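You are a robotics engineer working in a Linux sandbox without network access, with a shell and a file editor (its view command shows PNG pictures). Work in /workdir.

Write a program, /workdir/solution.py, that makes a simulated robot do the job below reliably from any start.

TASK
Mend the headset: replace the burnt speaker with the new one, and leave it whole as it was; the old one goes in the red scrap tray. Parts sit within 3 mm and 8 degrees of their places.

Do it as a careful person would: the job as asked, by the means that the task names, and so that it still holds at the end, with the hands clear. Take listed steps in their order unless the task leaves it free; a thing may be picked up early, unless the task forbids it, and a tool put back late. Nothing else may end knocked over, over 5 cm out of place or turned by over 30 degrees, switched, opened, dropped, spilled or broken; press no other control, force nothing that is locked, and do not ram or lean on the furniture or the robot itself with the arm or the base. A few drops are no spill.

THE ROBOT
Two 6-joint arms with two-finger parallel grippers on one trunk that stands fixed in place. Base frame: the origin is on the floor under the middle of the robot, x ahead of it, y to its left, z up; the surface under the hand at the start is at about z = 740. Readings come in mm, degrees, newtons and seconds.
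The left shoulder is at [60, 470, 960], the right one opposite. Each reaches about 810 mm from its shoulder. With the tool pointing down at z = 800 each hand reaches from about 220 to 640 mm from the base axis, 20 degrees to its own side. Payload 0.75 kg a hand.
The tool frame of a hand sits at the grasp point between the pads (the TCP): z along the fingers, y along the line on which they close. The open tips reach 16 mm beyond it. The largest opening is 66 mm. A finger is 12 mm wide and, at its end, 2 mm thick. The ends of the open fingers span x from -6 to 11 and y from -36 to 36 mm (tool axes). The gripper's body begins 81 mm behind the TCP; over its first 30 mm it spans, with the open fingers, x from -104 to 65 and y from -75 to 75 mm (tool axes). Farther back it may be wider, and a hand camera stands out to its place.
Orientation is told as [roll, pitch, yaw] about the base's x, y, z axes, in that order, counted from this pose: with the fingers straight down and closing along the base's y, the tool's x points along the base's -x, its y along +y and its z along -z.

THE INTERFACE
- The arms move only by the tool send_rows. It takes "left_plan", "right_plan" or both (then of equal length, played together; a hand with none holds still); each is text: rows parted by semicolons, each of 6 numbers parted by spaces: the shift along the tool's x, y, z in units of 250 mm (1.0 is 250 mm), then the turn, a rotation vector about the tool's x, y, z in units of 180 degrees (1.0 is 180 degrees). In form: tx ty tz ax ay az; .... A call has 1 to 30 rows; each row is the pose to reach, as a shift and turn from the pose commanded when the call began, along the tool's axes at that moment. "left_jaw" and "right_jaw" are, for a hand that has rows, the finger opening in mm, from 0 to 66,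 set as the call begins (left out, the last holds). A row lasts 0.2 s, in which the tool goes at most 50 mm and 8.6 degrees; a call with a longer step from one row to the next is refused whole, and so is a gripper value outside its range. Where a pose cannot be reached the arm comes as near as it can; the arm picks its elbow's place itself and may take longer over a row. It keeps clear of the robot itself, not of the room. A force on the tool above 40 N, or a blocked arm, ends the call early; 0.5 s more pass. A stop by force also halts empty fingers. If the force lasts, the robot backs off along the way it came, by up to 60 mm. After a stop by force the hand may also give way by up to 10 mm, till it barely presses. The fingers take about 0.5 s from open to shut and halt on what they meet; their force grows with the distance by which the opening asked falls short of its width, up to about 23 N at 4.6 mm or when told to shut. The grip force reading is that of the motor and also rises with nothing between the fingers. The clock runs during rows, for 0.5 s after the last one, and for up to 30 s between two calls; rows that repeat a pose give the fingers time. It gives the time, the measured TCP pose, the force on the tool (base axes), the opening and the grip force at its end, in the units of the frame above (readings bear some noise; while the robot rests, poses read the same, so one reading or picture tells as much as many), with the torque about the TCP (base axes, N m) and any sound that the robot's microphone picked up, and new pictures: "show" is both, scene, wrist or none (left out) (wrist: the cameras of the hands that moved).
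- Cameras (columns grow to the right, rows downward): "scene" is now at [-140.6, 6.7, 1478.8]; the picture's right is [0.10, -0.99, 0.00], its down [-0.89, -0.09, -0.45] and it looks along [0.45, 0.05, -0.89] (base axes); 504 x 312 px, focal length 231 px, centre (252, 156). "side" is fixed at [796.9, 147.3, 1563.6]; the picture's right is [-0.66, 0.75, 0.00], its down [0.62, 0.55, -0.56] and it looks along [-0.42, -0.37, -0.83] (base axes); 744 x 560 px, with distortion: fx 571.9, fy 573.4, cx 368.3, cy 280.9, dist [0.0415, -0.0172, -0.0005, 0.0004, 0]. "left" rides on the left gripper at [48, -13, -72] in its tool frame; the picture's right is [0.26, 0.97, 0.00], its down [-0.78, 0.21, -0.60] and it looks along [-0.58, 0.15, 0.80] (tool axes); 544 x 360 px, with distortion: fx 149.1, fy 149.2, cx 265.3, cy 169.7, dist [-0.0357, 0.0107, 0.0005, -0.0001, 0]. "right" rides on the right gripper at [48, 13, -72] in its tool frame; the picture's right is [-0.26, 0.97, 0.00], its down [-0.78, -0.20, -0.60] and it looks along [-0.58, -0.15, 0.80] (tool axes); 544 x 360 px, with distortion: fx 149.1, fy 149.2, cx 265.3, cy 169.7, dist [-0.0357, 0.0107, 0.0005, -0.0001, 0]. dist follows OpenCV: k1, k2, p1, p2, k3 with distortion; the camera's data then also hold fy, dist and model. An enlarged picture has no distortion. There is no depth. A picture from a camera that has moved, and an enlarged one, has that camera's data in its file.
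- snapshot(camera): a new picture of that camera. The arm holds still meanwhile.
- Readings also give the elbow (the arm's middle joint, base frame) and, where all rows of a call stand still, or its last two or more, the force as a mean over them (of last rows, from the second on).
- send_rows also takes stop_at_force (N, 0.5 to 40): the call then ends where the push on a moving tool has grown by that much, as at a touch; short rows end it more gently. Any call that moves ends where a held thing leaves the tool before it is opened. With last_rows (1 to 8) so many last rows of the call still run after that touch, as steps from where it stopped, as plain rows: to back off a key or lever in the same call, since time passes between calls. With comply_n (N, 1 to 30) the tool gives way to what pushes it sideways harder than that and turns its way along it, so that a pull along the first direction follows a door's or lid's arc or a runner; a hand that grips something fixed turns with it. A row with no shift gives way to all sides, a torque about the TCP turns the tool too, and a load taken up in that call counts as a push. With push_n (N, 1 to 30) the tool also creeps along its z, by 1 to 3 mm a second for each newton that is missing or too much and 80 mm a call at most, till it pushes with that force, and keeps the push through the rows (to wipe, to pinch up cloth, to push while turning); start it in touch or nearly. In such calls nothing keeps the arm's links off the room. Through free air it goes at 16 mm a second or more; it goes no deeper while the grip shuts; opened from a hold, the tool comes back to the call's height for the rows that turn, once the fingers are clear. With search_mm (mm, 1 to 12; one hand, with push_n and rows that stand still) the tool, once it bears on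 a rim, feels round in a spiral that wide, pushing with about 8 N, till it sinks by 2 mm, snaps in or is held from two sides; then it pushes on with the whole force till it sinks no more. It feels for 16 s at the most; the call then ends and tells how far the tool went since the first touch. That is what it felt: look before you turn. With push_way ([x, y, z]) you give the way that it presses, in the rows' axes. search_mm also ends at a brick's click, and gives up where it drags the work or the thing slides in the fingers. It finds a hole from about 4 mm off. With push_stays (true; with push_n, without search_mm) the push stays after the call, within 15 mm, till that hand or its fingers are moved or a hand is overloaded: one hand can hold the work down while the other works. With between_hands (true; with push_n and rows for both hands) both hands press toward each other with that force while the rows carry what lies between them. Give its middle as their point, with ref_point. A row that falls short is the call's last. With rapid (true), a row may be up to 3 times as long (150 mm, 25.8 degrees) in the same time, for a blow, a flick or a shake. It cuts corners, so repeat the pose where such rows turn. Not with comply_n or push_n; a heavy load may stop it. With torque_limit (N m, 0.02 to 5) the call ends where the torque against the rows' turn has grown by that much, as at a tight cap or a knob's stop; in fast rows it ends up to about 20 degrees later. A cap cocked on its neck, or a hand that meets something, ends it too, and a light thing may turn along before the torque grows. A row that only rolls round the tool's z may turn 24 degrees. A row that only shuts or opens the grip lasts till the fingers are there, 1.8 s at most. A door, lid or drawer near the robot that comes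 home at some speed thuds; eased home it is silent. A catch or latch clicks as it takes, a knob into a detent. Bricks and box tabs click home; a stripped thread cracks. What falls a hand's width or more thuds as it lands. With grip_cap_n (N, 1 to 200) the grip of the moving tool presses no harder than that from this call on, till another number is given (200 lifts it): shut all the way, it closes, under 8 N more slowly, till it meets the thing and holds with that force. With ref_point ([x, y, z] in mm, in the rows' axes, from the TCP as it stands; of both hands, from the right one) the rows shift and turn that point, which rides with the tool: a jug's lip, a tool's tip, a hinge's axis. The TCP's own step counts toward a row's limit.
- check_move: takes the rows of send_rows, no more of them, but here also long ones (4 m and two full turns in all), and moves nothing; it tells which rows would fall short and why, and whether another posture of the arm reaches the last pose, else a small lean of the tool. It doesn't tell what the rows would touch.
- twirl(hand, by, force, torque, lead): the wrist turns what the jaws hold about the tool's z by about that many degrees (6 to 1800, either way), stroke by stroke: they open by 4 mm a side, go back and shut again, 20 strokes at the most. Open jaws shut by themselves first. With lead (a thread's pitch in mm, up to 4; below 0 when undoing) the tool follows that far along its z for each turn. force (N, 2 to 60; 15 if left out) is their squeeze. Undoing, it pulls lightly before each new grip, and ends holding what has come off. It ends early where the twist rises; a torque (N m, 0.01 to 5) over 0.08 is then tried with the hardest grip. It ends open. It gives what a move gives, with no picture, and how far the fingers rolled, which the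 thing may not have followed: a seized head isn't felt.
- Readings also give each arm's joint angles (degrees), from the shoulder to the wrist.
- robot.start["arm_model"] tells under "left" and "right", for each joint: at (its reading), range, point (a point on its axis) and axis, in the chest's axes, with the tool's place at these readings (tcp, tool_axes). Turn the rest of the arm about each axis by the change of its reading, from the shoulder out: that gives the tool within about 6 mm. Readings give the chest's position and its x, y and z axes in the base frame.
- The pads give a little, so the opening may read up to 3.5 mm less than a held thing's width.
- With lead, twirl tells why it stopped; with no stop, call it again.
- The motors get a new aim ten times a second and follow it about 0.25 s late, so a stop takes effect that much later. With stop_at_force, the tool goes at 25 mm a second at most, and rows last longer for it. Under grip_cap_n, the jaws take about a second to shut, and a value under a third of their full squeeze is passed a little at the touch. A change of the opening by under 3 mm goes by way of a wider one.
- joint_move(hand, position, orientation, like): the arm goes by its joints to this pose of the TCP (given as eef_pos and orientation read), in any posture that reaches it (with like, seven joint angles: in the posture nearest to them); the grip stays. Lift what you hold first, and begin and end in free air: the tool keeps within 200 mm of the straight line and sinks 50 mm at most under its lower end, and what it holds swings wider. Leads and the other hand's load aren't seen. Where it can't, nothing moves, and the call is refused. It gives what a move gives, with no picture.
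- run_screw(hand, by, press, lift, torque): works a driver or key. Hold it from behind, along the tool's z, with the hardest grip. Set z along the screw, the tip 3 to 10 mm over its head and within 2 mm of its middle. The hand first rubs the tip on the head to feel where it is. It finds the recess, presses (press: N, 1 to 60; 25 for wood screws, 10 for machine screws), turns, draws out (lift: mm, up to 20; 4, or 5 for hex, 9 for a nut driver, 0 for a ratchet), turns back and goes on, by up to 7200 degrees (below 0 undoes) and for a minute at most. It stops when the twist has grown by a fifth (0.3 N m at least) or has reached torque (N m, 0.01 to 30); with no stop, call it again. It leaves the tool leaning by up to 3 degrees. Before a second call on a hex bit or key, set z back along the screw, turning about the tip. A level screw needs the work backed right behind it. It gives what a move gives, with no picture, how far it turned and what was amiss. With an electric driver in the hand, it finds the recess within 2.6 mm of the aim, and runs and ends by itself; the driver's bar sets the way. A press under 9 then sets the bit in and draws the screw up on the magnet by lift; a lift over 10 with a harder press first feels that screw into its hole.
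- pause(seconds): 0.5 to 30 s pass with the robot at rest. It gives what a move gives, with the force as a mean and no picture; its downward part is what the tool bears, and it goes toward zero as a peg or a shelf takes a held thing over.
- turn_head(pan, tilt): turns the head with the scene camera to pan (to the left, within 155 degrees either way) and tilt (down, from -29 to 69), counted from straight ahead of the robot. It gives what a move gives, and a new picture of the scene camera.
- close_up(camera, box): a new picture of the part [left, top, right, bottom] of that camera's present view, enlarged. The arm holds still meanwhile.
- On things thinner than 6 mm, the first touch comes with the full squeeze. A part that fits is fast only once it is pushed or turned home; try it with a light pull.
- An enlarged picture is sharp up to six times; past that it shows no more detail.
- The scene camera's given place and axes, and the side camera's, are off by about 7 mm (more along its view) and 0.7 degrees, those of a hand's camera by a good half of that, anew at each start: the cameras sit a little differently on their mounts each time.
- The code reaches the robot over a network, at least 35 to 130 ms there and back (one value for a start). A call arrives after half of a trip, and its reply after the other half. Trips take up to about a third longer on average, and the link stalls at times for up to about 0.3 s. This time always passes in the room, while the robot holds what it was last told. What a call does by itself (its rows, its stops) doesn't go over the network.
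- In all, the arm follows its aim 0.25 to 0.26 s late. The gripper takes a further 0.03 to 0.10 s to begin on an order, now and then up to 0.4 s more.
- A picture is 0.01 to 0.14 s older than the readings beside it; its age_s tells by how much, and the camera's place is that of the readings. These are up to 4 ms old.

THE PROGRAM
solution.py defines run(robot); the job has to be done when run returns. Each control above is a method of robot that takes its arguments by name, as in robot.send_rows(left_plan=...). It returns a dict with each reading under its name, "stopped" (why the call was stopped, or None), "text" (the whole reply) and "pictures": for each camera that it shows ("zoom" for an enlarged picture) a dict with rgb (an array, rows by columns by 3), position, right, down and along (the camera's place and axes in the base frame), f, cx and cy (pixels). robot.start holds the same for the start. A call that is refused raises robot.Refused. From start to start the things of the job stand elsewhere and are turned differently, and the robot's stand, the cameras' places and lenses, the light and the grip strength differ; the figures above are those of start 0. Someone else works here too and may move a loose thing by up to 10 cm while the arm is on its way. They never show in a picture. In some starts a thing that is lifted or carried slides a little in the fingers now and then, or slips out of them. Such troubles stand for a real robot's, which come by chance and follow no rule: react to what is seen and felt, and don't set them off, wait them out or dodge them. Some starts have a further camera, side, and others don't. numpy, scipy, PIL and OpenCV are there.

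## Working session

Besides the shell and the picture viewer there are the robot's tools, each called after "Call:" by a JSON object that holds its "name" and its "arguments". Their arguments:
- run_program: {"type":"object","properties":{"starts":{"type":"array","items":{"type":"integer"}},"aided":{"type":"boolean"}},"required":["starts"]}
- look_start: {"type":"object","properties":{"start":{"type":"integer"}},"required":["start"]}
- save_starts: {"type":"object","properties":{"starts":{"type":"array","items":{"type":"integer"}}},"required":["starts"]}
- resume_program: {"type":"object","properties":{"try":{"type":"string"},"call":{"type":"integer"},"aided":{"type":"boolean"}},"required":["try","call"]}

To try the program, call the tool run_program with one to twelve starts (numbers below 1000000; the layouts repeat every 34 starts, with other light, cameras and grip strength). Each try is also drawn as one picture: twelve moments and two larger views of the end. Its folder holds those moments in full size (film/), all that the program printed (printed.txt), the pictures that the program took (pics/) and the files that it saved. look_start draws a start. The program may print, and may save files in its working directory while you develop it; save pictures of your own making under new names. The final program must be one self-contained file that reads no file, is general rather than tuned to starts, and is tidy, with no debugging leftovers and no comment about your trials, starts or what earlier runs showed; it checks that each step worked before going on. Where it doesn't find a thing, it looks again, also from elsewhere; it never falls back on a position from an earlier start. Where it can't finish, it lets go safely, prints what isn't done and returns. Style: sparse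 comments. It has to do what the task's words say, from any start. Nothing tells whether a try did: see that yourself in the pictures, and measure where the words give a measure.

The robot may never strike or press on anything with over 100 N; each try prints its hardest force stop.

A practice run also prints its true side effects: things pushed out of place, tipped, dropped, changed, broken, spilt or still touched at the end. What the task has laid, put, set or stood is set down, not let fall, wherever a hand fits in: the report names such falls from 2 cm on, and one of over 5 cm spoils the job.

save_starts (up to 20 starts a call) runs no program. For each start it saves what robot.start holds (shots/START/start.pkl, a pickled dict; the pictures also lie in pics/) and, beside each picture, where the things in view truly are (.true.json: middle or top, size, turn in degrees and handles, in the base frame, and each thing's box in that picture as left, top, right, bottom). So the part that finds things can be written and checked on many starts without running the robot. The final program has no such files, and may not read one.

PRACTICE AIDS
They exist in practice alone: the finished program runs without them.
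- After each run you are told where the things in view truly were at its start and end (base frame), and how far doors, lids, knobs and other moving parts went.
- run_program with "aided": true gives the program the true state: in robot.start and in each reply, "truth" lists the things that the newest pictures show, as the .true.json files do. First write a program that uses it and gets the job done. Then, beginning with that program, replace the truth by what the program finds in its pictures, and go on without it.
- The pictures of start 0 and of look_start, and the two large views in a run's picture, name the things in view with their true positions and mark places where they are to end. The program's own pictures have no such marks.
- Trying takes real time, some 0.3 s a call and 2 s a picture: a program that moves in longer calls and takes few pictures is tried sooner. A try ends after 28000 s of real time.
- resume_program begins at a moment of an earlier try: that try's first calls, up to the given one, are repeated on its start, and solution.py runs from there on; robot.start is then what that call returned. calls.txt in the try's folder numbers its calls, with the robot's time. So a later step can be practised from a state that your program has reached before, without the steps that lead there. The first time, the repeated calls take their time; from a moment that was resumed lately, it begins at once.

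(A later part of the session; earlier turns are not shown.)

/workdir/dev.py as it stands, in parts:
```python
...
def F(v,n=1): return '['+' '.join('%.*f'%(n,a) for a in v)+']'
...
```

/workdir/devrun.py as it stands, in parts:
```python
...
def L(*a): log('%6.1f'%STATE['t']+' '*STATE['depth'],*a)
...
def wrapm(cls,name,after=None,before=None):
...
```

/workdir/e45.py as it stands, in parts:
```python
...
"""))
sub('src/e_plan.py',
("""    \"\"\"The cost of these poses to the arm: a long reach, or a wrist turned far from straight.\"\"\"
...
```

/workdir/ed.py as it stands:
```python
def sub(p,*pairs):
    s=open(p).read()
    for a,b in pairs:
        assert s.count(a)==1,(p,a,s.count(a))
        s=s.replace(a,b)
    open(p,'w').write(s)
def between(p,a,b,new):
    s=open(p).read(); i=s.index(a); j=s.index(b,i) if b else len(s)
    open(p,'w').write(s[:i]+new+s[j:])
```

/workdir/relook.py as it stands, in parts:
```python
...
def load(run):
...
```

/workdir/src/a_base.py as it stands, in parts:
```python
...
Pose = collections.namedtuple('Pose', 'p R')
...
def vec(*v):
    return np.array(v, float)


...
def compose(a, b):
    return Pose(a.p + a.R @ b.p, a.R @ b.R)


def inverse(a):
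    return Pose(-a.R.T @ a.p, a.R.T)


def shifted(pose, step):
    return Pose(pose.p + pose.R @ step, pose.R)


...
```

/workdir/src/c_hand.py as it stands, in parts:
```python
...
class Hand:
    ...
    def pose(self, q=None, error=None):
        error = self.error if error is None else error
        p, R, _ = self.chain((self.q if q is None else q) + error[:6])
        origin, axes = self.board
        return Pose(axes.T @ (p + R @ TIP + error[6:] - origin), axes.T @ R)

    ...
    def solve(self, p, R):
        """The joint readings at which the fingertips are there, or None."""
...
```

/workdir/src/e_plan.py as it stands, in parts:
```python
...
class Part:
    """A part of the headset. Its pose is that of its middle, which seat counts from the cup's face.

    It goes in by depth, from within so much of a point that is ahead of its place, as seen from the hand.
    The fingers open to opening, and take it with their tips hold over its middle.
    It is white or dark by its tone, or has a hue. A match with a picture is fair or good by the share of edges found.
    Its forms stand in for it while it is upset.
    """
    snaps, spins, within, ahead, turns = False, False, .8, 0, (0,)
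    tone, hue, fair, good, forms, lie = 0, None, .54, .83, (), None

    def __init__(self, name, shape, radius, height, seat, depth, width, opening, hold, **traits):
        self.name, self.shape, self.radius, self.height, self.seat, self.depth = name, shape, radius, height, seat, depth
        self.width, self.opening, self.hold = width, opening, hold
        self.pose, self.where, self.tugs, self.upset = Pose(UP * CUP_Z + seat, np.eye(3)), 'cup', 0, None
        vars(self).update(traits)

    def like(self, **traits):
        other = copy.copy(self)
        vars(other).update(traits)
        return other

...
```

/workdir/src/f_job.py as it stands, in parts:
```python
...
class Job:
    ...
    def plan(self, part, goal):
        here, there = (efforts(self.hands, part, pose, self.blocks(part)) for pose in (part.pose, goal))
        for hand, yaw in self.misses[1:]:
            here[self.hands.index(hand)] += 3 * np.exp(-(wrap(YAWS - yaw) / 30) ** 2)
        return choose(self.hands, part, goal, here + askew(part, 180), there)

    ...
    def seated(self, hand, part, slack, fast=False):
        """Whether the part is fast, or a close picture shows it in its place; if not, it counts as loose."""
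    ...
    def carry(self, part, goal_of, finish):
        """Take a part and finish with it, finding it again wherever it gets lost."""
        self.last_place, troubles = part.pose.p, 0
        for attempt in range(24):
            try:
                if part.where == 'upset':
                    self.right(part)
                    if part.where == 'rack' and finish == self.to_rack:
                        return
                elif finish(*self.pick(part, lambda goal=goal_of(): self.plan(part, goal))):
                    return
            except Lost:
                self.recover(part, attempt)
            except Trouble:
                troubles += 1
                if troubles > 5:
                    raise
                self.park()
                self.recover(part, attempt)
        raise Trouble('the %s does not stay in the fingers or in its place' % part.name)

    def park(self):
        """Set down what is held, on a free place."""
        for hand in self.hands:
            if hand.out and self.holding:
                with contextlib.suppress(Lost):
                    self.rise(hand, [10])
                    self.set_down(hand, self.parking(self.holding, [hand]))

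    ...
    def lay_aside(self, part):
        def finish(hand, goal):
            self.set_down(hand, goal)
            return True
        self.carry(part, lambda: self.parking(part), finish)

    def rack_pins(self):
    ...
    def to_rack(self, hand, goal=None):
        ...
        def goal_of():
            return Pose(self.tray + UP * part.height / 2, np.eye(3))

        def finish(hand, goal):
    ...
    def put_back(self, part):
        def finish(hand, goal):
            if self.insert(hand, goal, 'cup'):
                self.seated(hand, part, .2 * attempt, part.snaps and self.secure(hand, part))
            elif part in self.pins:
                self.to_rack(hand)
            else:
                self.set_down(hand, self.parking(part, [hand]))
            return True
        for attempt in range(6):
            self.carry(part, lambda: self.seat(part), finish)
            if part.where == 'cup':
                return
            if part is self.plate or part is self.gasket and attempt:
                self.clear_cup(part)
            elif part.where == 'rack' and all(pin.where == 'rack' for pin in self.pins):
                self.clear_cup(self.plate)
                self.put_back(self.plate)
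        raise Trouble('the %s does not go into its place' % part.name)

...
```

```bash
cd /workdir && cat src/c_hand.py; cat t_far.py; ls -t | head -30; nproc
```

```text
# ---------------------------------------------------------------- the arms

JOINTS = [0, 1, 3, 4, 5, 6]
SAG = vec(0, 1.27, .43, 0, .04, .03)
PLAY = vec(.12, .93, .38, .12, .17, .1)
STILL = vec(.04, .05, .1, .12, .12, .15)
STIFFNESS = vec(43, 265, 227, 78, 37, 10.4)
TIP = vec(4.2, 0, 16)
ARM, WRIST = 606., 216.
PICTURE_AGE = .25
AGREED = .55
ARM_DOUBT, BOARD_DOUBT = vec(.3, .3, .5, .5, .5, .5, 1, 1, 1), vec(1.5, .3, .5, .5, .5, .5, 12, 12, 1)
FINGER = [np.array(hull, float) for hull in (
    [(4.9, 0, 0), (-4.9, 0, 0), (4.9, 2, 0), (-4.9, 2, 0), (15, 26, -53), (16, 5, -54), (-25, 5, -56), (-24, 26, -54)],
    [(15, 6, -52), (15, 24, -53), (21, 5, -61), (23, 27, -61), (23, 6, -68), (23, 27, -70), (-28, 5, -59),
     (-23, 14, -103)],
    [(17, 11, -73), (17, 23, -65), (-23, 11, -72), (24, 5, -93), (7, 39, -93), (-25, 4, -96), (-25, 4, -59)])]


def on_finger(points, side, gap):
    return np.array(points, float) * (1, side, 1) + (0, side * gap / 2, 0)


def finger_edges(gap, camera_y):
    parts = []
    for s in (-1, 1):
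        a, b, c, d, e = on_finger([(5.31, 2.91, -2), (8.94, 10.7, -20), (4.88, 0, 0), (-4.85, 0, 0), (-12, 1.9, -20)],
                                  s, gap)
        parts.append(segment(a, b, (1, s, .3), 20))
        if gap / 2 - s * camera_y > 8:
            parts += [segment(c, d, (0, -s, 0), 12)[2:-2], segment(d, e, (0, -s, 0), 20)[2:]]
    return np.concatenate(parts)


class Hand:
    """An arm with soft, sticky joints. Its poses are those of the point between the fingertips."""

    def __init__(self, robot, side):
        self.robot, self.side = robot, side
        start = robot.start
        model = start['arm_model'][side]
        self.zero = np.array(model['at'])[JOINTS]
        self.points = np.array(model['point'])[JOINTS] + start['chest position']
        self.axes = unit(np.array(model['axis'])[JOINTS])
        self.limits = np.array(model['range'])[JOINTS]
        self.tcp = np.array(model['tcp']) + start['chest position'], orthonormal(np.transpose(model['tool_axes']))
        self.board = HERE
        self.error = np.zeros(9)
        self.cov = np.diag(vec(1.5, 1.5, 2.5, 2.5, 3, 2.5, 10, 10, 6) ** 2)
        # A joint rests at its command plus its sag, less its play in the way it last moved.
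        self.sag = SAG
        self.heard, self.out, self.known, self.dropped = '', True, False, False
        self.read(start)
        p, R, _ = self.chain(self.q)
        self.lens = View(start['pictures'][side])
        self.told_places, self.told_axes = [R.T @ (self.lens.p - p)], R.T @ self.lens.R
        self.mount, self.gain = (self.told_places[0] - TIP, self.told_axes), self.lens.gain
        self.command = self.landed = self.q_seen = self.q

    def chain(self, q):
        R, t, axes, points = np.eye(3), np.zeros(3), [], []
        for axis, point, angle in zip(self.axes, self.points, q - self.zero):
            axes.append(R @ axis)
            points.append(R @ point + t)
            turn = rot(axis * angle)
            t, R = t + R @ (point - turn @ point), R @ turn
        p = R @ self.tcp[0] + t
        J = np.r_[np.radians(np.cross(axes, p - np.array(points))).T, np.transpose(axes)]
        return p, R @ self.tcp[1], J

    def read(self, reply):
        self.reply, self.fresh = reply, True
        self.dropped |= 'left the tool' in (reply.get('stopped') or '')
        self.gap = reply[self.side + '_finger_gap']
        self.heard += ' '.join(line for line in reply.get('text', '').split('\n') if line.startswith('heard'))
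        q = np.array(reply[self.side + '_joint angles'])[JOINTS]
        R = Rotation.from_euler('xyz', reply[self.side + '_orientation'], degrees=True).as_matrix() @ DOWN
        self.sense(q, reply[self.side + '_eef_pos'], R)

    def sense(self, q, p, R):
        p0, R0, J = self.chain(q)
        self.q = q + np.linalg.solve(J.T @ J + 1e-3 * np.eye(6), J.T @ np.r_[p - p0, rotvec(R @ R0.T)])

    def pose(self, q=None, error=None):
        error = self.error if error is None else error
        p, R, _ = self.chain((self.q if q is None else q) + error[:6])
        origin, axes = self.board
        return Pose(axes.T @ (p + R @ TIP + error[6:] - origin), axes.T @ R)

    def shoulder(self):
        origin, axes = self.board
        return axes.T @ (self.points[1] + self.error[6:] - origin)

    def solve(self, p, R):
        """The joint readings at which the fingertips are there, or None."""
        origin, axes = self.board
        R = axes @ R
        p = axes @ p + origin - self.error[6:] - R @ TIP
        for q in (self.q + self.error[:6], vec(*self.zero[:5], 0)):
            for _ in range(40):
                p0, R0, J = self.chain(q)
                miss = np.r_[p - p0, rotvec(R @ R0.T)]
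                if abs(miss).max() < 1e-3:
                    q = wrap(q - self.error[:6])
                    inside = (q > self.limits[:, 0] + 3).all() and (q < self.limits[:, 1] - 3).all()
                    if inside and q[2] > 17 and abs(q[3]) < 100 and q[4] > 10:
                        return q
                    break
                step = np.linalg.solve(J.T @ J + 1e-4 * np.eye(6), J.T @ miss)
                q = q + step * min(1, 15 / abs(step).max())
                q[2] = max(q[2], 13 + self.error[2])
        return None

    def reach(self, p, R):
        """Like solve, but the tool may lean a little toward or away from the shoulder to get there."""
        across = np.cross(unit((p - self.shoulder()) * (1, 1, 0)), UP)
        for lean in (0, 2, -2, 4, -4, 7, -7, 11, -11, 16, -16, 22):
            q = self.solve(p, rot(lean * across) @ R)
            if q is not None:
                return q
        raise Trouble('the %s arm cannot reach %s' % (self.side, p.round()))

    def reaches(self, p, R):
        with contextlib.suppress(Trouble):
            return self.reach(p, R) is not None

    def drive(self, command):
        p, R, _ = self.chain(command)
        angles = Rotation.from_matrix(R @ DOWN).as_euler('xyz', degrees=True)
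        try:
            reply = self.robot.joint_move(hand=self.side, position=p.tolist(), orientation=angles.tolist(),
                                          like=np.insert(command, 2, 0).tolist())
        except self.robot.Refused:
            p0, R0, _ = self.chain(self.command)
            row = np.r_[R0.T @ (p - p0) / 250, rotvec(R0.T @ R) / 180]
            count = int(max(norm(row[:3]) / .1, norm(row[3:]) / .04)) + 1
            if count > 30:
                raise Trouble('the %s arm finds no way' % self.side)
            reply = self.rows(np.outer(np.arange(1, count + 1) / count, row))
        self.read(reply)
        self.command, self.landed = self.q - self.sag if reply['stopped'] else command, self.q

    def rows(self, rows, **options):
        options[self.side + '_plan'] = '; '.join(' '.join('%.6f' % v for v in row) for row in rows)
        return self.robot.send_rows(**options)

    def grip(self, gap, force=None, rows=4):
        options = {self.side + '_jaw': float(np.clip(gap, 0, 66))}
        if force:
            options['grip_cap_n'] = force
        self.read(self.rows(np.zeros((rows, 6)), **options))
        self.dropped = False

    def go(self, p, R, force=None, straight=False):
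        """Move the fingertips there, leading each joint by its lag.

        With a force (on the fingertips, upward) the joints' yield to it is made up for; without, the lag is learnt.
        A straight move first takes up the joints' play.
        """
        q, start = self.reach(p, R), self.q
        way = np.sign(q - start) * (abs(q - start) > STILL)
        lead = way * PLAY - self.sag
        if force:
            J = self.chain(q + self.error[:6])[2]
            lead = lead - J[2] * force * np.degrees(1) ** 2 / 1000 / STIFFNESS
        if straight and abs(start + lead - self.command)[:3].max() > .6:
            self.drive(start + lead - .2 * way * PLAY)
        self.drive(q + lead)
        if force is None and not self.reply['stopped'] and abs(q - start).max() < 8:
            self.sag = self.sag + .15 * (self.q - q).clip(-.5, .5) * (abs(self.q - start) > .2)
        return self.pose().p - p

    def glide(self, step, loaded=False):
        """Shift the command but keep its turn, since a new turn jolts the fingertips by a millimetre or two."""
        command = self.command
        p, R = self.pose(command).p + step, self.chain(command)[1]
        for _ in range(4):
            _, R0, J = self.chain(command)
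            miss = np.r_[self.board.R @ (p - self.pose(command).p), rotvec(R @ R0.T)]
            command = command + np.linalg.solve(J, miss)
        # The shoulder has the most play, which is taken up if it is not leading already.
        way = np.sign(command[1] - self.command[1])
        slack = PLAY[1] - way * (self.command + self.sag - self.landed)[1]
        command[1] += way * slack * (slack > .65 and not loaded)
        self.drive(command)

    def give(self):
        """How far the fingertips are pushed aside for each millimetre that they are pushed up."""
        J = self.board.R.T @ self.chain(self.q + self.error[:6])[2][:3]
        shift = J @ (J[2] / STIFFNESS)
        return shift / shift[2] - UP

    def slant(self, p, R):
        """A way up from this pose along which every joint keeps its direction, and so follows without play."""
        outward, q = unit((p - self.shoulder()) * (1, 1, 0)), self.solve(p, R)
        J = self.chain((self.q if q is None else q) + self.error[:6])[2]
        up, out = (np.linalg.solve(J, np.r_[self.board.R @ way, 0, 0, 0])[1] for way in (UP, outward))
        return UP + min(.25, .3 * abs(up / out)) * outward + .25 * np.cross(UP, outward)

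    def picture(self, box=None):
        """A picture in the frame of the fingertips."""
        if self.fresh:
            time.sleep(PICTURE_AGE)
        if box is None:
            reply = self.robot.snapshot(camera=self.side)
        else:
            reply = self.robot.close_up(camera=self.side, box=[int(round(v)) for v in box])
        view = View(reply['pictures'][self.side]) if box is None else View(reply['pictures']['zoom'], self.gain)
        self.gain = view.gain
        # The camera's told place is a reading of the arm too, once its offset from the noisy others is known.
        R = view.R @ self.told_axes.T
        if self.fresh:
            self.told_places.append(R.T @ (view.p - self.chain(self.q)[0]))
        self.sense(self.q, view.p - R @ np.median(self.told_places, 0), R)
        if self.fresh:
            self.landed, self.fresh = self.q, False
        view.p, view.R = self.mount
        for side in (-1, 1):
            for hull in FINGER:
                view.cover(on_finger(hull, side, self.gap))
        if box is None:
            view.free[int(.88 * view.size[1]):] = 0
        return view

    def calibrate(self):
        """Find the camera's place from the outline of the fingers."""
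        middle = self.lens.at(*self.mount).project(vec(0, 0, -8))
        shots = []
        for gap in (18, 40, 66):
            self.grip(gap)
            shots.append((self.picture(np.r_[middle - (105, 65), middle + (105, 75)]), self.gap))
        p0, R0 = self.mount
        grid = np.stack(np.meshgrid(*[np.arange(-16, 16.1, 1.6)] * 3), -1).reshape(-1, 3)
        score = 0
        for view, gap in shots:
            dark = cv2.GaussianBlur(-np.log(view.rgb.max(2) + 20), (0, 0), 3)
            edges = finger_edges(gap, p0[1])[::2]
            n = view.normals(edges)[1]
            uv = view.project(edges[None, :, 0] - grid[:, None])
            score = score + (sample(dark, uv - 4 * n) - sample(dark, uv + 4 * n)).clip(-1, .6).sum(1)
        x = np.r_[grid[score.argmax()], 0, 0, 0]
        for span in (8, 5, 3, 2):
            pairs = []
            for view, gap in shots:
                edges = finger_edges(gap, p0[1] + x[1])
                uv, n = view.at(p0 + x[:3], rot(x[3:]) @ R0).normals(edges)
                seen, drop = find_steps(-view.rgb.mean(2), uv, n, span)
                ok = (drop > 12) & (uv > 3).all(1) & (uv < view.size - 4).all(1)
                pairs.append((view, edges[ok, 0], seen[ok], n[ok]))

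            def miss(y):
                return np.concatenate([((view.at(p0 + y[:3], rot(y[3:]) @ R0).project(P) - seen) * n).sum(1)
                                       for view, P, seen, n in pairs])
            x, _ = robust_fit(miss, x, 0 * x, np.diag(vec(8, 8, 8, .35, .35, .35) ** -2), span / 4)
        self.mount = p0 + x[:3], rot(x[3:]) @ R0
        return (abs(miss(x)) < .6).sum() > 150

    def in_board(self, view, error=None):
        p, R = self.pose(error=error)
        return view.at(p + R @ self.mount[0], R @ self.mount[1])

    def look(self, blocks, load=None):
        """Take a picture and correct the hand's pose by the board in it; gives the view in the board's frame."""
        view = self.picture()
        if load is not None:
            view.cover(load)
        way = abs(self.q - self.q_seen)
        drift = np.r_[.05 + .1 * np.minimum(way, 1) + .008 * way, [.15 + .02 * way[:3].max()] * 3]
        self.cov, self.q_seen = self.cov + np.diag(drift ** 2), self.q.copy()

        def place(x):
            return self.in_board(view, x)

        def share(x, H, agree):
            return agree / max(len(board_edges(place(x), blocks)), 30 if self.known else 150)
        found = fit_board(place, blocks, self.error, self.error, np.linalg.inv(self.cov), (7, 4, 2.5, 2))
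        # If little agrees, the arm may be farther off than thought, or the board may have moved.
        for doubt, least in ((ARM_DOUBT, 20), (BOARD_DOUBT, 55)):
            if share(*found) < .78 or not self.known:
                other = search_board(place, blocks, self.error, self.cov + np.diag(doubt ** 2))
                if other[2] > max(1.15 * found[2], least) and share(*other) > .7:
                    found = other
        self.agree = share(*found)
        if self.agree > AGREED:
            self.error, self.cov, self.known = found[0], np.linalg.inv(found[1]), True
        return place(self.error)

    def zoom(self, P):
        """An enlarged picture of these points, in the board's frame."""
        return self.in_board(self.picture(self.in_board(self.lens).box(P)))
from dev import *
from S import *
class Rb: pass
r=Rb(); r.start=pickle.load(open('shots/272/start.pkl','rb'))
for C in ((423,-80),(423,-30),(423,20),(373,-30)):
    j=Job(r); print('cup',C)
    for h in j.hands: h.board=Pose(vec(*C,0),np.eye(3))
    j.pad.where=j.screen.where='unknown'
    for pin in j.pins:
        s=''
        for k in range(4):
            g=j.plan(pin,shifted(j.rack,RACK_HOLES[k]))
            if not g.hand: s+=' |     none      '; continue
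            qs=[];est=[]
            for pose in (pin.pose,g.goal):
                p,R=compose(pose,inverse(g.held)); qs.append(g.hand.solve(p,R)[1]); arm=p-R[:,2]*WRIST-g.hand.shoulder(); n=norm(arm)
                est.append(90-np.degrees(np.arcsin(arm[2]/n)+np.arccos(min(1,n/ARM))))
            s+=' | %s %5.1f q %2.0f %2.0f (%2.0f %2.0f)'%(g.hand.side[0],g.cost,*qs,*est)
        print(F(pin.pose.p[:2],0),s)
t_far.py
runs
bak
solution.py
t_sweep.py
__pycache__
exp_sweep.py
devrun.py
t_band.py
t_lost.py
ev_lost.py
lost.pkl
mk_lost.py
t_tint.py
shots
inj_all.py
t_held5.py
t_held4.py
t_held3.py
t_held2.py
held_v0.npy
ev_held.py
held.pkl
mk_held.py
t_hs.py
t_held.py
exp_pop.py
snd3.py
exp_pad.py
2
```

```bash
cd /workdir && ls runs | tail -5; d=$(ls -d runs/061*/ | head -1); ls $d; d2=$(find runs/061* -maxdepth 1 -name '*2074*'); echo $d2; for x in $d2; do ls $x; cat $x/printed.txt; wc -l $x/calls.txt; tail -12 $x/calls.txt | cut -c1-260; done; cat devrun.py | head -80; cat stub.py; grep -n "RACK\|CORNERS" src/*.py | head -20
```

```text
061_start2070
061_start2071
061_start2072
061_start2073
061_start2074
calls.txt
film
film.png
pics
printed.txt
solution.py
runs/061_start2074
calls.txt
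film
film.png
pics
printed.txt
solution.py
Stopped: no hand gets at the pin. Not done: pull the pins; take off the plate; take off the gasket; put the burnt speaker in the tray; fit the new speaker; fit the gasket; fit the plate; fit the pin; fit the pin; fit the pin; fit the pin; fit the dust screen; fit the ear pad.
364 runs/061_start2074/calls.txt
353 308.8 s joint_move
354 310.1 s joint_move
355 310.4 s snapshot
356 310.4 s close_up
357 310.6 s close_up
358 312.6 s joint_move
359 315.1 s send_rows
360 315.4 s snapshot
361 315.5 s close_up
362 317.4 s joint_move
363 318.2 s joint_move
364 320.9 s joint_move
"""Instrumented run of src/* (logs to dev.txt, views to views.pkl)."""
from dev import *
import cv2,time,traceback,functools
STATE=dict(job=None,C=None,depth=0,n=0,t=0)
def truth(reply):
    if 'truth' in reply and STATE['C'] is not None:
        STATE['T']=[(t['name'],np.array(t['centre'])-STATE['C'],t.get('tilt'),t.get('yaw')) for t in reply['truth'] if 'centre' in t]
KEY={'ear pad':'ear pad','dust screen':'screen','pin':'pin','plate':'plate','gasket':'gasket','burnt speaker':'burnt','new speaker':'new speaker'}
def tstr(part):
    c=[t for t in STATE.get('T',()) if KEY[part.name] in t[0]]
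    if not c: return ''
    t=min(c,key=lambda t:S.norm(t[1]-part.pose.p)); return ' TRUE %s t%s y%s'%(F(t[1],0),t[2],t[3])
def L(*a): log('%6.1f'%STATE['t']+' '*STATE['depth'],*a)
class Robot:
    def __init__(s,r): s.r=r; s.Refused=r.Refused; s.start=r.start
    def __getattr__(s,n):
        f=getattr(s.r,n)
        def g(**k):
            STATE['n']+=1
            if STATE['n']>STATE.get('cap',1700): raise RuntimeError('call cap')
            try: r=f(**k)
            except s.Refused as e: L('REFUSED',n,e); raise
            STATE['t']=r.get('time',STATE['t'])
            if n in('snapshot','close_up','turn_head'): truth(r)
            extra=' | '.join(l for l in r['text'].split('\n') if l.startswith('heard'))
            if r.get('stopped') or extra: L('!!',r.get('stopped') or '',extra)
            return r
        return g
def store(tag,view,h=None):
    v=S.copy.copy(view); v.rgb=cv2.imencode('.jpg',np.round(v.rgb/v.gain).clip(0,255).astype(np.uint8),[1,95,cv2.IMWRITE_JPEG_SAMPLING_FACTOR,cv2.IMWRITE_JPEG_SAMPLING_FACTOR_444])[1]
    v.free=np.packbits(v.free>.5,axis=1); v.packed=True; v.blurred={}
    d=dict(tag=tag,view=v,truth=STATE.get('T'),fits=[],time=STATE['t'])
    if h is not None: d.update(pose=h.pose(),q=h.q.copy(),gap=h.gap,side=h.side,error=h.error.copy(),mount=h.mount)
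    flush(); STATE['pending']=d; STATE['k']=STATE.get('k',-1)+1; STATE['view']=view
def flush():
    d=STATE.pop('pending',None)
    if d:
        with open('views.pkl','ab') as f: pickle.dump(d,f)
def wrapm(cls,name,after=None,before=None):
    f=getattr(cls,name)
    @functools.wraps(f)
    def g(self,*a,**k):
        if before: before(self,*a,**k); STATE['depth']+=1
        try: r=f(self,*a,**k)
        except Exception as e:
            if before: L('raised',type(e).__name__,e)
            raise
        finally:
            if before: STATE['depth']-=1
        if after: after(self,r,*a,**k)
        return r
    setattr(cls,name,g)
def shape_name(sh):
    for n in('PAD','PAD_ON_CUP','SCREEN','GASKET','SPEAKER','PIN','HELD_PIN','LYING_PIN','FLIPPED_PIN','PLATE','CUP','CRADLE','RACK_TOP'):
        full=getattr(S,n)
        if sh is full: return n
        for i,pc in enumerate(full):
            if pc is sh[0]: return n+('' if len(sh)==len(full) else '[%d:%d]'%(i,i+len(sh)))
    return 'RACK_TOP'
def instrument():
    H,J=S.Hand,S.Job
    wrapm(H,'go',lambda h,r,p,R,force=None,straight=False:L(h.side[0],'go',F(p),'miss',F(r),'' if force is None else 'f%.1f'%force,'F%s'%F(h.reply[h.side+'_contact_force'],0) if force else ''))
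    dr=H.drive; go=H.go
    def drive(h,c):
        q0,c0,t0=h.q.copy(),h.command.copy(),STATE['t']; dr(h,c)
        with open('moves.pkl','ab') as f: pickle.dump(dict(side=h.side,q0=q0,c0=c0,c=c,q=h.q.copy(),t0=t0,t=STATE['t'],go=STATE.get('go'),sag=h.sag,J=h.chain(h.q)[2],F=h.reply[h.side+'_contact_force'],gap=h.gap),f)
    def go2(h,p,R,force=None,straight=False):
        STATE['go']=(h.solve(p,R),force,straight); return go(h,p,R,force,straight)
    H.drive=drive; H.go=go2
    gl=H.glide
    def glide(h,step,loaded=False):
        p=h.pose(h.landed).p; STATE['go']=(h.q,'glide',0); gl(h,step,loaded); L(h.side[0],'glide',F(step),'miss',F(h.pose().p-p-step),'at',F(h.pose().p),'LOADED' if loaded else '')
    H.glide=glide
    wrapm(J,'hole_filled',lambda j,r,*a:L('hole filled',r))
    wrapm(H,'grip',lambda h,r,gap,*a:L('grip',gap,'->',h.gap))
    wrapm(H,'calibrate',lambda h,r:L('calib',r,F(h.mount[0])))
    def lk(h,v): store('look',v,h); L('look #%d'%STATE['k'],'%.2f'%h.agree,'jump',F(h.pose().p-STATE['p0']))
    f=H.look
    def look(h,*a): STATE['p0']=h.pose().p; v=f(h,*a); lk(h,v); return v
    H.look=look
import sys; sys.path.insert(0,'/workdir')
import devrun
def run(robot): devrun.main(robot)
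src/b_board.py:8:RACK = vec(134.4, 116.3, 763.3)
src/b_board.py:16:RACK_BLOCKS = np.array([(RACK[0], RACK[1] + y, 13, RACK[2]) for y in range(-60, 61, 10)])
src/b_board.py:34:    rack = rectangle(RACK, (22.6, 143.6), 0, (24, 4), -1)
src/b_board.py:36:    rack[facing, 0] += -.5 * rack[facing, 2] + UP * (BOARD_Z - RACK[2])
src/b_board.py:39:    ok[:len(FLAT_EDGES)] &= ~hidden(FLAT_EDGES[:, 0], view.p, RACK_BLOCKS)
src/b_board.py:44:    return edges[ok][on_board(beside) & ~hidden(beside, view.p, np.r_[blocks, RACK_BLOCKS - (0, 0, 4, 0)])]
src/b_board.py:55:    n[(abs(edges[:, 0] - RACK + 12 * UP) < (13, 74, 2)).all(1)] *= .35
src/d_parts.py:7:CORNERS = 23. * np.array([(1, 1, 0), (-1, 1, 0), (-1, -1, 0), (1, -1, 0)])
src/d_parts.py:8:RACK_HOLES = np.outer((-60, -20, 20, 60), (0, 1, 0))
src/d_parts.py:28:PLATE = [Circles(1.53, 6, GRILLE), Solid([(25.25, 5.75), (25.5, -3.4)]), Circles(3, -3.45, CORNERS),
src/d_parts.py:30:RACK_TOP = [Circles(3.15, 0, RACK_HOLES), Circles(2.35, -1.2, RACK_HOLES, DARK),
src/d_parts.py:32:CUP = [Circles(2.25, -.3, CORNERS), Circles(28.05, 0), Circles(41.5, 0)]
src/f_job.py:20:        self.cup, self.rack = Pose(UP * CUP_Z, np.eye(3)), Pose(RACK, np.eye(3))
src/f_job.py:25:                     for corner in CORNERS]
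src/f_job.py:46:        return shifted(self.rack, RACK_HOLES[self.slots[pin]])
src/f_job.py:61:        return np.r_[self.things(but), RACK_BLOCKS]
src/f_job.py:75:            self.rack = Pose(RACK + UP, np.eye(3))
src/f_job.py:117:        shape = pin_heads(RACK_HOLES[[self.slots[pin] for pin in pins]]) + RACK_TOP
src/f_job.py:866:        blocks = np.r_[self.blocks(part), [(0, 0, 50, 0), (*LABEL[:2], 25, 0), (*RACK[:2] - (0, 40), 40, 0),
src/f_job.py:867:                                           (*RACK[:2] + (0, 40), 40, 0), (*self.tray[:2], 62, 0)]]
```

View /workdir/runs/061_start2074/film.png

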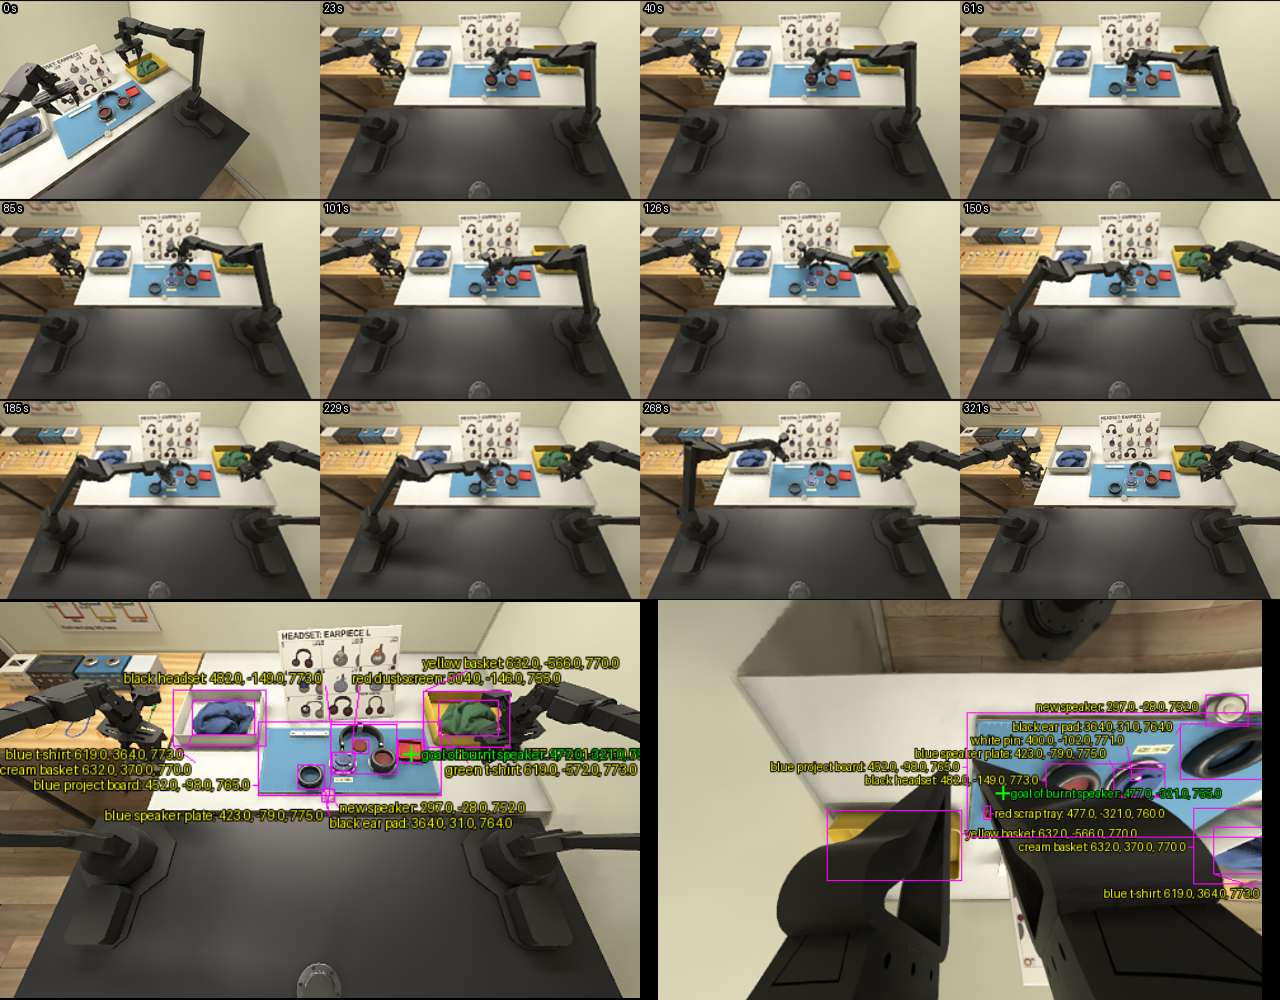

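```bash
cd /workdir && sed -n 80,160p devrun.py; cat dev.py; ls runs | grep -E "start(0|11|34|45|68|79|102|113|136|170|204|238|272|1020|1031|2074)$"; python -c "
import pickle
s=pickle.load(open('shots/272/start.pkl','rb'))
print(s['arm_model']['left']['range'], s['arm_model']['left']['point'])"
```

```text
    H.look=look
    wrapm(H,'zoom',lambda h,v,P:(store('zoom',v,h),L('zoom #%d'%STATE['k'],'call',STATE['n'])))
    wrapm(J,'head_zoom',lambda j,v,P:(store('head',v),L('headzoom #%d'%STATE['k'])))
    fit=S.fit; search=S.search
    def fit2(shape,view,pose,doubt,front=(),**k):
        r=fit(shape,view,pose,doubt,front,**k)
        if not STATE.get('quiet'):
            v=STATE['view']; T=S.compose(S.Pose(v.p,v.R),S.inverse(S.Pose(view.p,view.R))); P=S.compose(T,r[0])
            L('  fit',shape_name(shape),PS(P),'d',F(r[0].p-pose.p),'q%.2f'%r[1])
            if 'pending' in STATE: STATE['pending']['fits'].append((shape_name(shape),P,r[1],S.compose(T,pose)))
        return r
    def search2(*a):
        STATE['quiet']=1; r=search(*a); STATE['quiet']=0; L('  search',' '.join('%s%.2f'%(F(p.p,0),q) for p,q in sorted(r,key=lambda r:-r[1])[:4])); return r
    S.fit=fit2; S.search=search2
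    ft=S.find_tray
    def ft2(*a):
        r=ft(*a); L('  tray',r[0] is not None and F(r[0]),'%.2f'%r[1],[F(t[1],0) for t in STATE.get('T',()) if 'tray' in t[0]]); return r
    S.find_tray=ft2
    def planned(j,g,part,goal):
        if g.hand:
            p,R=S.compose(part.pose,S.inverse(g.held)); STATE.get('mute') or L('plan',g.hand.side,'cost %.1f yaw %.0f lean %.0f'%(g.cost,S.bearing(-R[:,0]),np.degrees(np.arcsin(-R[2,0]))),'off',F(p-part.pose.p),'goal',F(goal.p))
    wrapm(J,'plan',planned)
    wrapm(J,'plan_swing',lambda j,g,part,u:planned(j,g,u,u.pose))
    wrapm(J,'right',before=lambda j,p:(L('RIGHT',PS(p.upset.pose)+tstr(p.upset)),STATE.update(mute=1)))
    wrapm(J,'sweep',before=lambda j,p:(L('SWEEP',PS(p.pose)),STATE.update(mute=0)))
    wrapm(J,'topple',before=lambda j,p:L('TOPPLE'))
    wrapm(J,'swing_up',lambda j,r,h:L('swung'),before=lambda j,h:L('SWING'))
    wrapm(J,'in_hole',lambda j,r,h,v,p:L('standing',r,p.where))
    wrapm(J,'hunt',lambda j,p,*a:L('hunt',p and (shape_name(p.shape),PS(p.pose)+tstr(p))))
    mt=J.match
    def match(j,p,v,near):
        STATE['quiet']=1; r=mt(j,p,v,near); STATE['quiet']=0; L('  match',shape_name(p.shape),PS(r[1]),'q%.2f'%r[0])
        if 'pending' in STATE: STATE['pending']['fits'].append((shape_name(p.shape),r[1],r[0],near))
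        return r
    J.match=match
    wrapm(J,'park',before=lambda j:j.holding and L('PARK')); wrapm(J,'ease',lambda j,r,*a:r and L('EASED'))
    for n in('pick','locate','press'): wrapm(J,n,before=lambda j,*a,n=n:(STATE.update(mute=0),L(n.upper(),[x.name for x in a if isinstance(x,S.Part)])))
    wrapm(J,'let_go',before=lambda j:L('LET GO'))
    wrapm(J,'carry',before=lambda j,p,*a:L('=== CARRY',p.name,'call',STATE['n']))
    for n in('set_down','insert','close_in','inspect','clear_cup'): wrapm(J,n,before=lambda j,*a,n=n:L(n.upper()))
    wrapm(J,'work',lambda j,r,*a:L('work ->',r),lambda j,h,pose,way,lim:L('work',way,lim))
    wrapm(J,'lower',lambda j,r,*a:L('lowered, short %.1f'%r))
    wrapm(J,'measure',lambda j,r,h,p,*a:L('measure',r,PS(p.pose)+tstr(p)))
    wrapm(J,'see_held',lambda j,r,h,v:L('held',F(j.held.p),'up %.0f'%S.bearing(-j.held.R[[2,0],2]),PS(j.holding.pose)+tstr(j.holding)))
    wrapm(J,'seated',lambda j,r,h,p,*a:L('SEATED',r,PS(p.pose)+tstr(p),'cup',PS(j.cup),'perch',F(j.perch)))
def main(robot,body=None):
    for t in robot.start.get('truth',()):
        if t['name']=='black ear pad' and STATE['C'] is None: STATE['C']=np.array(t['centre'])*[1,1,0]
    instrument(); t0=time.time()
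    try: (body or S.run)(Robot(robot))
    except Exception: log(traceback.format_exc()); print(traceback.format_exc()[-600:])
    flush(); log('END real %.0f s, calls %d'%(time.time()-t0,STATE['n']))
def inject(job,rng,wanted,span=(1,14)):
    """Let each wanted part slip once, some moves after it was lifted."""
    H=S.Hand; dr=H.drive; left={}
    def drive(h,c):
        dr(h,c); p=job.holding
        if p is not None and p.where=='hand' and wanted(p):
            left.setdefault(p,rng.integers(*span)); left[p]-=1
            if left[p]==0:
                L('INJECT',p.name,PS(S.compose(h.pose(),job.held)))
                h.read(h.rows(np.zeros((4,6)),**{h.side+'_jaw':min(66,p.width+8)})); h.read(h.rows(np.zeros((4,6)),**{h.side+'_jaw':0}))
    H.drive=drive
    return left
"""dev helpers: exec the src parts into one namespace, log pictures, checkpoint."""
import glob,pickle,sys,types,os
import numpy as np
np.set_printoptions(precision=2,suppress=True,linewidth=220)
S=types.ModuleType('S'); sys.modules['S']=S
for f in sorted(glob.glob('/workdir/src/*.py')): exec(compile(open(f).read(),f,'exec'),S.__dict__)
def log(*a):
    with open('dev.txt','a') as f: print(*a,file=f)
def F(v,n=1): return '['+' '.join('%.*f'%(n,a) for a in v)+']'
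def st(h,tag=''):
    p,R=h.pose(); r=h.reply
    extra=' | '.join(l for l in r['text'].split('\n') if not l.startswith(('left','right','time','chest','head')))
    log(f"{r['time']:.1f}",h.side[0],tag,F(p),'off',F(h.q-h.command),'F',F(r[h.side+'_contact_force'],0),'gap',h.gap,r['stopped'] or '',extra)
def keep(tag,view,h=None,**kw):
    v=S.copy.copy(view); v.rgb=np.round(v.rgb/v.gain).astype(np.uint8); v.free=np.packbits(v.free>.5,axis=1); v.packed=True; v.blurred={}
    d=dict(tag=tag,view=v,**kw)
    if h is not None: d.update(pose=h.pose(),q=h.q.copy(),gap=h.gap,side=h.side,error=h.error.copy(),mount=h.mount,time=h.reply['time'])
    with open('views.pkl','ab') as f: pickle.dump(d,f)
    return view
def views(run,want=None):
    out=[]
    if not run.startswith('runs'): run=sorted(glob.glob('/workdir/runs/%s*'%run),key=len)[0]
    with open(run+'/views.pkl','rb') as f:
        k=-1
        while True:
            try: d=pickle.load(f)
            except EOFError: return out
            k+=1; d['k']=k
            if want and not want(d): continue
            v=d['view']
            if v.rgb.ndim<3: v.rgb=S.cv2.imdecode(v.rgb,1)
            if getattr(v,'packed',False): v.free=np.unpackbits(v.free,axis=1)[:,:v.rgb.shape[1]]
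            if not hasattr(v,'gain'): v.gain=np.array([.85,.8,.8])
            v.rgb=v.rgb.astype(np.float32)*np.float32(v.gain); v.free=v.free.astype(np.float32); v.blurred={}; out.append(d)
class P(pickle.Pickler):
    def persistent_id(s,o): return 'robot' if o is s.robot else None
def save(name,obj,robot,t=None):
    with open(name+'.ckpt','wb') as f: p=P(f); p.robot=robot; p.dump(obj)
    log('CHECKPOINT',name,t)
def restore(path,robot):
    u=pickle.Unpickler(open('/workdir/runs/'+path+'.ckpt','rb')); u.persistent_load=lambda i:robot
    return u.load()
def draw(im,uv,col=(255,0,255),r=14):
    import cv2
    for u,v in np.reshape(uv,(-1,2)):
        if abs(u)<1e4 and abs(v)<1e4: cv2.circle(im,(int(u*16),int(v*16)),r,col,-1,cv2.LINE_AA,4)
def sheet(ims,cols=3,w=544,out='/workdir/pics/m1.png',tags=None):
    import cv2
    from PIL import Image
    h=int(w*360/544); ims=[cv2.resize(np.clip(i,0,255).astype(np.uint8),(w,h),interpolation=cv2.INTER_AREA) for i in ims]
    for k,i in enumerate(ims): cv2.putText(i,str(tags[k] if tags else k),(3,12),0,.45,(255,255,0),1,cv2.LINE_AA)
    while len(ims)%cols: ims.append(ims[0]*0)
    Image.fromarray(np.vstack([np.hstack(ims[i:i+cols]) for i in range(0,len(ims),cols)])).save(out)
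def overlay(view,shape,pose,hidden=(),im=None,col=(0,255,0)):
    if im is None: im=np.ascontiguousarray((255*(view.rgb.clip(0,255)/255)**.8).astype(np.uint8))
    e=S.trace(shape,view,pose,hidden)[0]
    if len(e): draw(im,view.project(e[:,0]@pose.R.T+pose.p),col,12)
    return im
def PS(pose):
    r=S.rotvec(S.swing(S.UP,pose.R[:,2])); return F(pose.p)+' t'+F(r[:2])+' y%.1f'%S.bearing((S.swing(pose.R[:,2],S.UP)@pose.R)[:,0])
008_start0
036_start0
044_start0
044_start11
045_start0
045_start11
046_start11
047_start0
047_start11
048_start0
050_start136
051_start136
051_start170
052_start204
055_start238
056_start1020
056_start1031
058_start1031
058_start272
061_start2074
[[-175.0, 175.0], [-104.0, 70.0], [0.0, 0.0], [2.0, 178.0], [-175.0, 175.0], [-105.0, 126.0], [-175.0, 175.0]] [[60.0, 470.0, -48.0], [60.0, 470.0, 0.0], [60.0, 470.0, 0.0], [142.5, 318.0, 252.3], [236.7, 144.7, 285.5], [283.7, 58.1, 302.1], [282.8, 59.7, 197.4]]
```

```bash
cd /workdir && cp -r src bak/src_061 && python - <<'E'
from ed import sub
sub('src/e_plan.py',
('''    """A part of the headset. Its pose is that of its middle, which seat counts from the cup's face.

''','''    """A part of the headset. Its pose is that of its middle, which seat counts from the cup's face.

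    Its seat is its home, unless it is a pin that waits in another's hole.
'''),
('''        self.width, self.opening, self.hold = width, opening, hold
''','''        self.width, self.opening, self.hold, self.home = width, opening, hold, seat
'''))
sub('src/f_job.py',
('''                    if part.where == 'rack' and finish == self.to_rack:
                        return
''','''                    if part.where == 'rack' and finish == self.to_rack:
                        return
                elif part in self.pins and self.relay(part, goal_of()):
                    if part.where == 'rack':
                        return
'''),
('''    def park(self):
''','''    def relay(self, pin, goal):
        """If neither hand has an easy carry, put the pin in an empty hole for the other; tells whether it tried."""
        direct = self.plan(pin, goal).cost
        options = [(direct - 3, None)]
        for other in self.pins * bool(direct > 12):
            if other.where == 'rack' and other is not pin:
                halt = shifted(self.cup, other.home)
                options.append((self.plan(pin, halt).cost + self.plan(pin.like(pose=halt), goal).cost, other.home))
        _, seat = min(options, key=lambda option: option[0])
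        if seat is None:
            return False
        hand, halt = self.pick(pin, lambda: self.plan(pin, shifted(self.cup, seat)))
        pin.seat = seat
        if self.insert(hand, halt, 'cup'):
            self.seated(hand, pin, 0)
        else:
            self.to_rack(hand)
        return True

    def park(self):
'''),
('''        def finish(hand, goal):
            if self.insert(hand, goal, 'cup'):
''','''        def finish(hand, goal):
            part.seat = part.home
            if self.insert(hand, goal, 'cup'):
'''),
('''            self.carry(part, lambda: self.seat(part), finish)
''','''            self.carry(part, lambda: shifted(self.cup, part.home), finish)
'''))
sub('devrun.py',("    wrapm(J,'let_go',","    wrapm(J,'relay',lambda j,r,*a:L('RELAY ->',r),before=lambda j,*a:L('relay?'))\n    wrapm(J,'let_go',"))
E
cat > t_relay.py <<'E'
from dev import *
from S import *
import time
class Rb: pass
r=Rb(); r.start=pickle.load(open('shots/272/start.pkl','rb'))
for C in ((423,-80),(423,-30)):
    j=Job(r); print('cup',C)
    for h in j.hands: h.board=Pose(vec(*C,0),np.eye(3))
    j.pad.where=j.screen.where='unknown'
    def pick(pin,plan):
        g=plan(); qs=[g.hand.solve(*compose(p,inverse(g.held)))[1] for p in (pin.pose,g.goal)]
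        print('  ',F(pin.pose.p[:2],0),'->',F(g.goal.p[:2],0),g.hand.side,'%.1f'%g.cost,F(qs,0),flush=True); return g.hand,g.goal
    def insert(hand,goal,where):
        pin=j.cur; pin.where=where; pin.pose=goal; return True
    op=pick
    def pick2(pin,plan): j.cur=pin; return op(pin,plan)
    j.pick=pick2; j.insert=insert; j.seated=lambda *a:True; j.secure=lambda *a:True
    j.to_rack=lambda hand,goal=None: insert(hand,goal,'rack')
    t=time.time(); j.rack_pins(); print(' back',time.time()-t)
    for pin in j.pins[::-1]: j.put_back(pin)
E
timeout 100 python t_relay.py
```

```text
cup (423, -80)
   [23 23] -> [134 56] right 9.9 [40 61]
   [-23 23] -> [134 176] left 1.7 [52 52]
   [-23 -23] -> [-23 23] right 3.6 [34 50]
   [-23 23] -> [134 96] left 6.0 [50 61]
   [23 -23] -> [-23 23] right 5.4 [48 50]
   [-23 23] -> [134 136] left 2.9 [52 57]
 back 10.70378828048706
   [134 136] -> [-23 23] left 2.9 [57 52]
   [-23 23] -> [23 -23] right 5.4 [50 48]
   [134 96] -> [-23 23] left 6.0 [61 50]
   [-23 23] -> [-23 -23] right 3.6 [50 34]
   [134 176] -> [-23 23] left 1.7 [52 52]
   [134 56] -> [23 23] right 9.9 [61 40]
cup (423, -30)
   [23 23] -> [134 136] left 9.7 [59 51]
   [-23 23] -> [134 176] left 1.4 [46 48]
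   [-23 -23] -> [-23 23] right 7.1 [38 58]
   [-23 23] -> [134 56] left 5.1 [43 59]
   [23 -23] -> [134 96] left 5.6 [55 54]
 back 7.340672492980957
   [134 96] -> [23 -23] left 5.6 [54 55]
   [134 56] -> [-23 23] left 5.1 [59 43]
   [-23 23] -> [-23 -23] right 7.1 [58 38]
   [134 176] -> [-23 23] left 1.4 [48 46]
   [134 136] -> [23 23] left 9.7 [51 59]
```

```bash
cd /workdir && cp stub.py solution.py
```

```text
(no output)
```

Call:
{"name": "run_program", "arguments": {"starts": [2074,2119]}}

```text
start 2074: the program ran to its end; ended at 1382 s after 1648 calls; force stops 0; side effects: none; picture: runs/062_start2074/film.png
truly, at the start (base frame, mm): new speaker middle [298.0, -28.0, 753.0], turned -30.0 degrees; red dust screen middle [423.0, -80.0, 777.0], turned -90.0 degrees; black ear pad middle [423.0, -80.0, 780.0], turned -90.0 degrees; scrap top [477.0, -321.0, 755.0], turned -6.0 degrees; red scrap tray middle [477.0, -321.0, 760.0], turned -6.0 degrees; black headset middle [482.0, -149.0, 772.0], turned -90.0 degrees; blue project board middle [452.0, -98.0, 765.0], turned -90.0 degrees; green t-shirt middle [619.0, -572.0, 773.0]; yellow basket middle [632.0, -566.0, 770.0], turned -90.0 degrees; headset leaflet middle [744.0, -74.0, 873.0], turned -85.0 degrees
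truly, at the end (base frame, mm): new speaker middle [425.0, -78.0, 770.0], turned -23.0 degrees; blue speaker plate middle [425.0, -78.0, 775.0], turned -92.0 degrees; white pin middle [448.0, -102.0, 772.0], turned -83.0 degrees; white pin middle [449.0, -55.0, 772.0], turned -81.0 degrees; white pin middle [402.0, -54.0, 772.0], turned -84.0 degrees; white pin middle [401.0, -101.0, 772.0], turned -119.0 degrees; red dust screen middle [425.0, -78.0, 779.0], turned -89.0 degrees; black ear pad middle [425.0, -78.0, 782.0], turned -89.0 degrees; burnt speaker middle [479.0, -321.0, 762.0], turned -91.0 degrees; scrap top [477.0, -321.0, 755.0], turned -6.0 degrees; red scrap tray middle [477.0, -321.0, 760.0], turned -6.0 degrees; black headset middle [482.0, -149.0, 776.0], turned -92.0 degrees; blue t-shirt middle [619.0, 364.0, 773.0]; green t-shirt middle [619.0, -572.0, 773.0]; cream basket middle [632.0, 370.0, 770.0], turned -90.0 degrees; yellow basket middle [632.0, -566.0, 770.0], turned -90.0 degrees

start 2119: the program ran to its end; ended at 1493 s after 1434 calls; force stops 0; side effects: none; picture: runs/062_start2119/film.png
truly, at the start (base frame, mm): new speaker middle [321.0, -246.0, 758.0], turned -162.0 degrees; red dust screen middle [423.0, -30.0, 777.0], turned -90.0 degrees; black ear pad middle [423.0, -30.0, 780.0], turned -90.0 degrees; scrap top [389.0, -359.0, 753.0], turned -14.0 degrees; red scrap tray middle [389.0, -360.0, 758.0], turned -14.0 degrees; black headset middle [482.0, -99.0, 772.0], turned -90.0 degrees; blue project board middle [452.0, -48.0, 765.0], turned -90.0 degrees; green t-shirt middle [619.0, -522.0, 773.0]; yellow basket middle [632.0, -516.0, 770.0], turned -90.0 degrees
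truly, at the end (base frame, mm): new speaker middle [425.0, -29.0, 770.0], turned -104.0 degrees; blue speaker plate middle [425.0, -29.0, 775.0], turned -92.0 degrees; white pin middle [449.0, -6.0, 772.0], turned -78.0 degrees; white pin middle [402.0, -4.0, 772.0], turned -80.0 degrees; white pin middle [401.0, -51.0, 772.0], turned -55.0 degrees; red dust screen middle [424.0, -29.0, 779.0], turned -93.0 degrees; black ear pad middle [425.0, -28.0, 782.0], turned -91.0 degrees; burnt speaker middle [394.0, -360.0, 760.0], turned -86.0 degrees; scrap top [385.0, -363.0, 752.0], turned -13.0 degrees; red scrap tray middle [385.0, -364.0, 757.0], turned -13.0 degrees; blue t-shirt middle [619.0, 414.0, 773.0]; green t-shirt middle [619.0, -522.0, 773.0]; cream basket middle [632.0, 420.0, 770.0], turned -90.0 degrees; black headset middle [482.0, -99.0, 775.0], turned -92.0 degrees; yellow basket middle [632.0, -516.0, 770.0], turned -90.0 degrees
```

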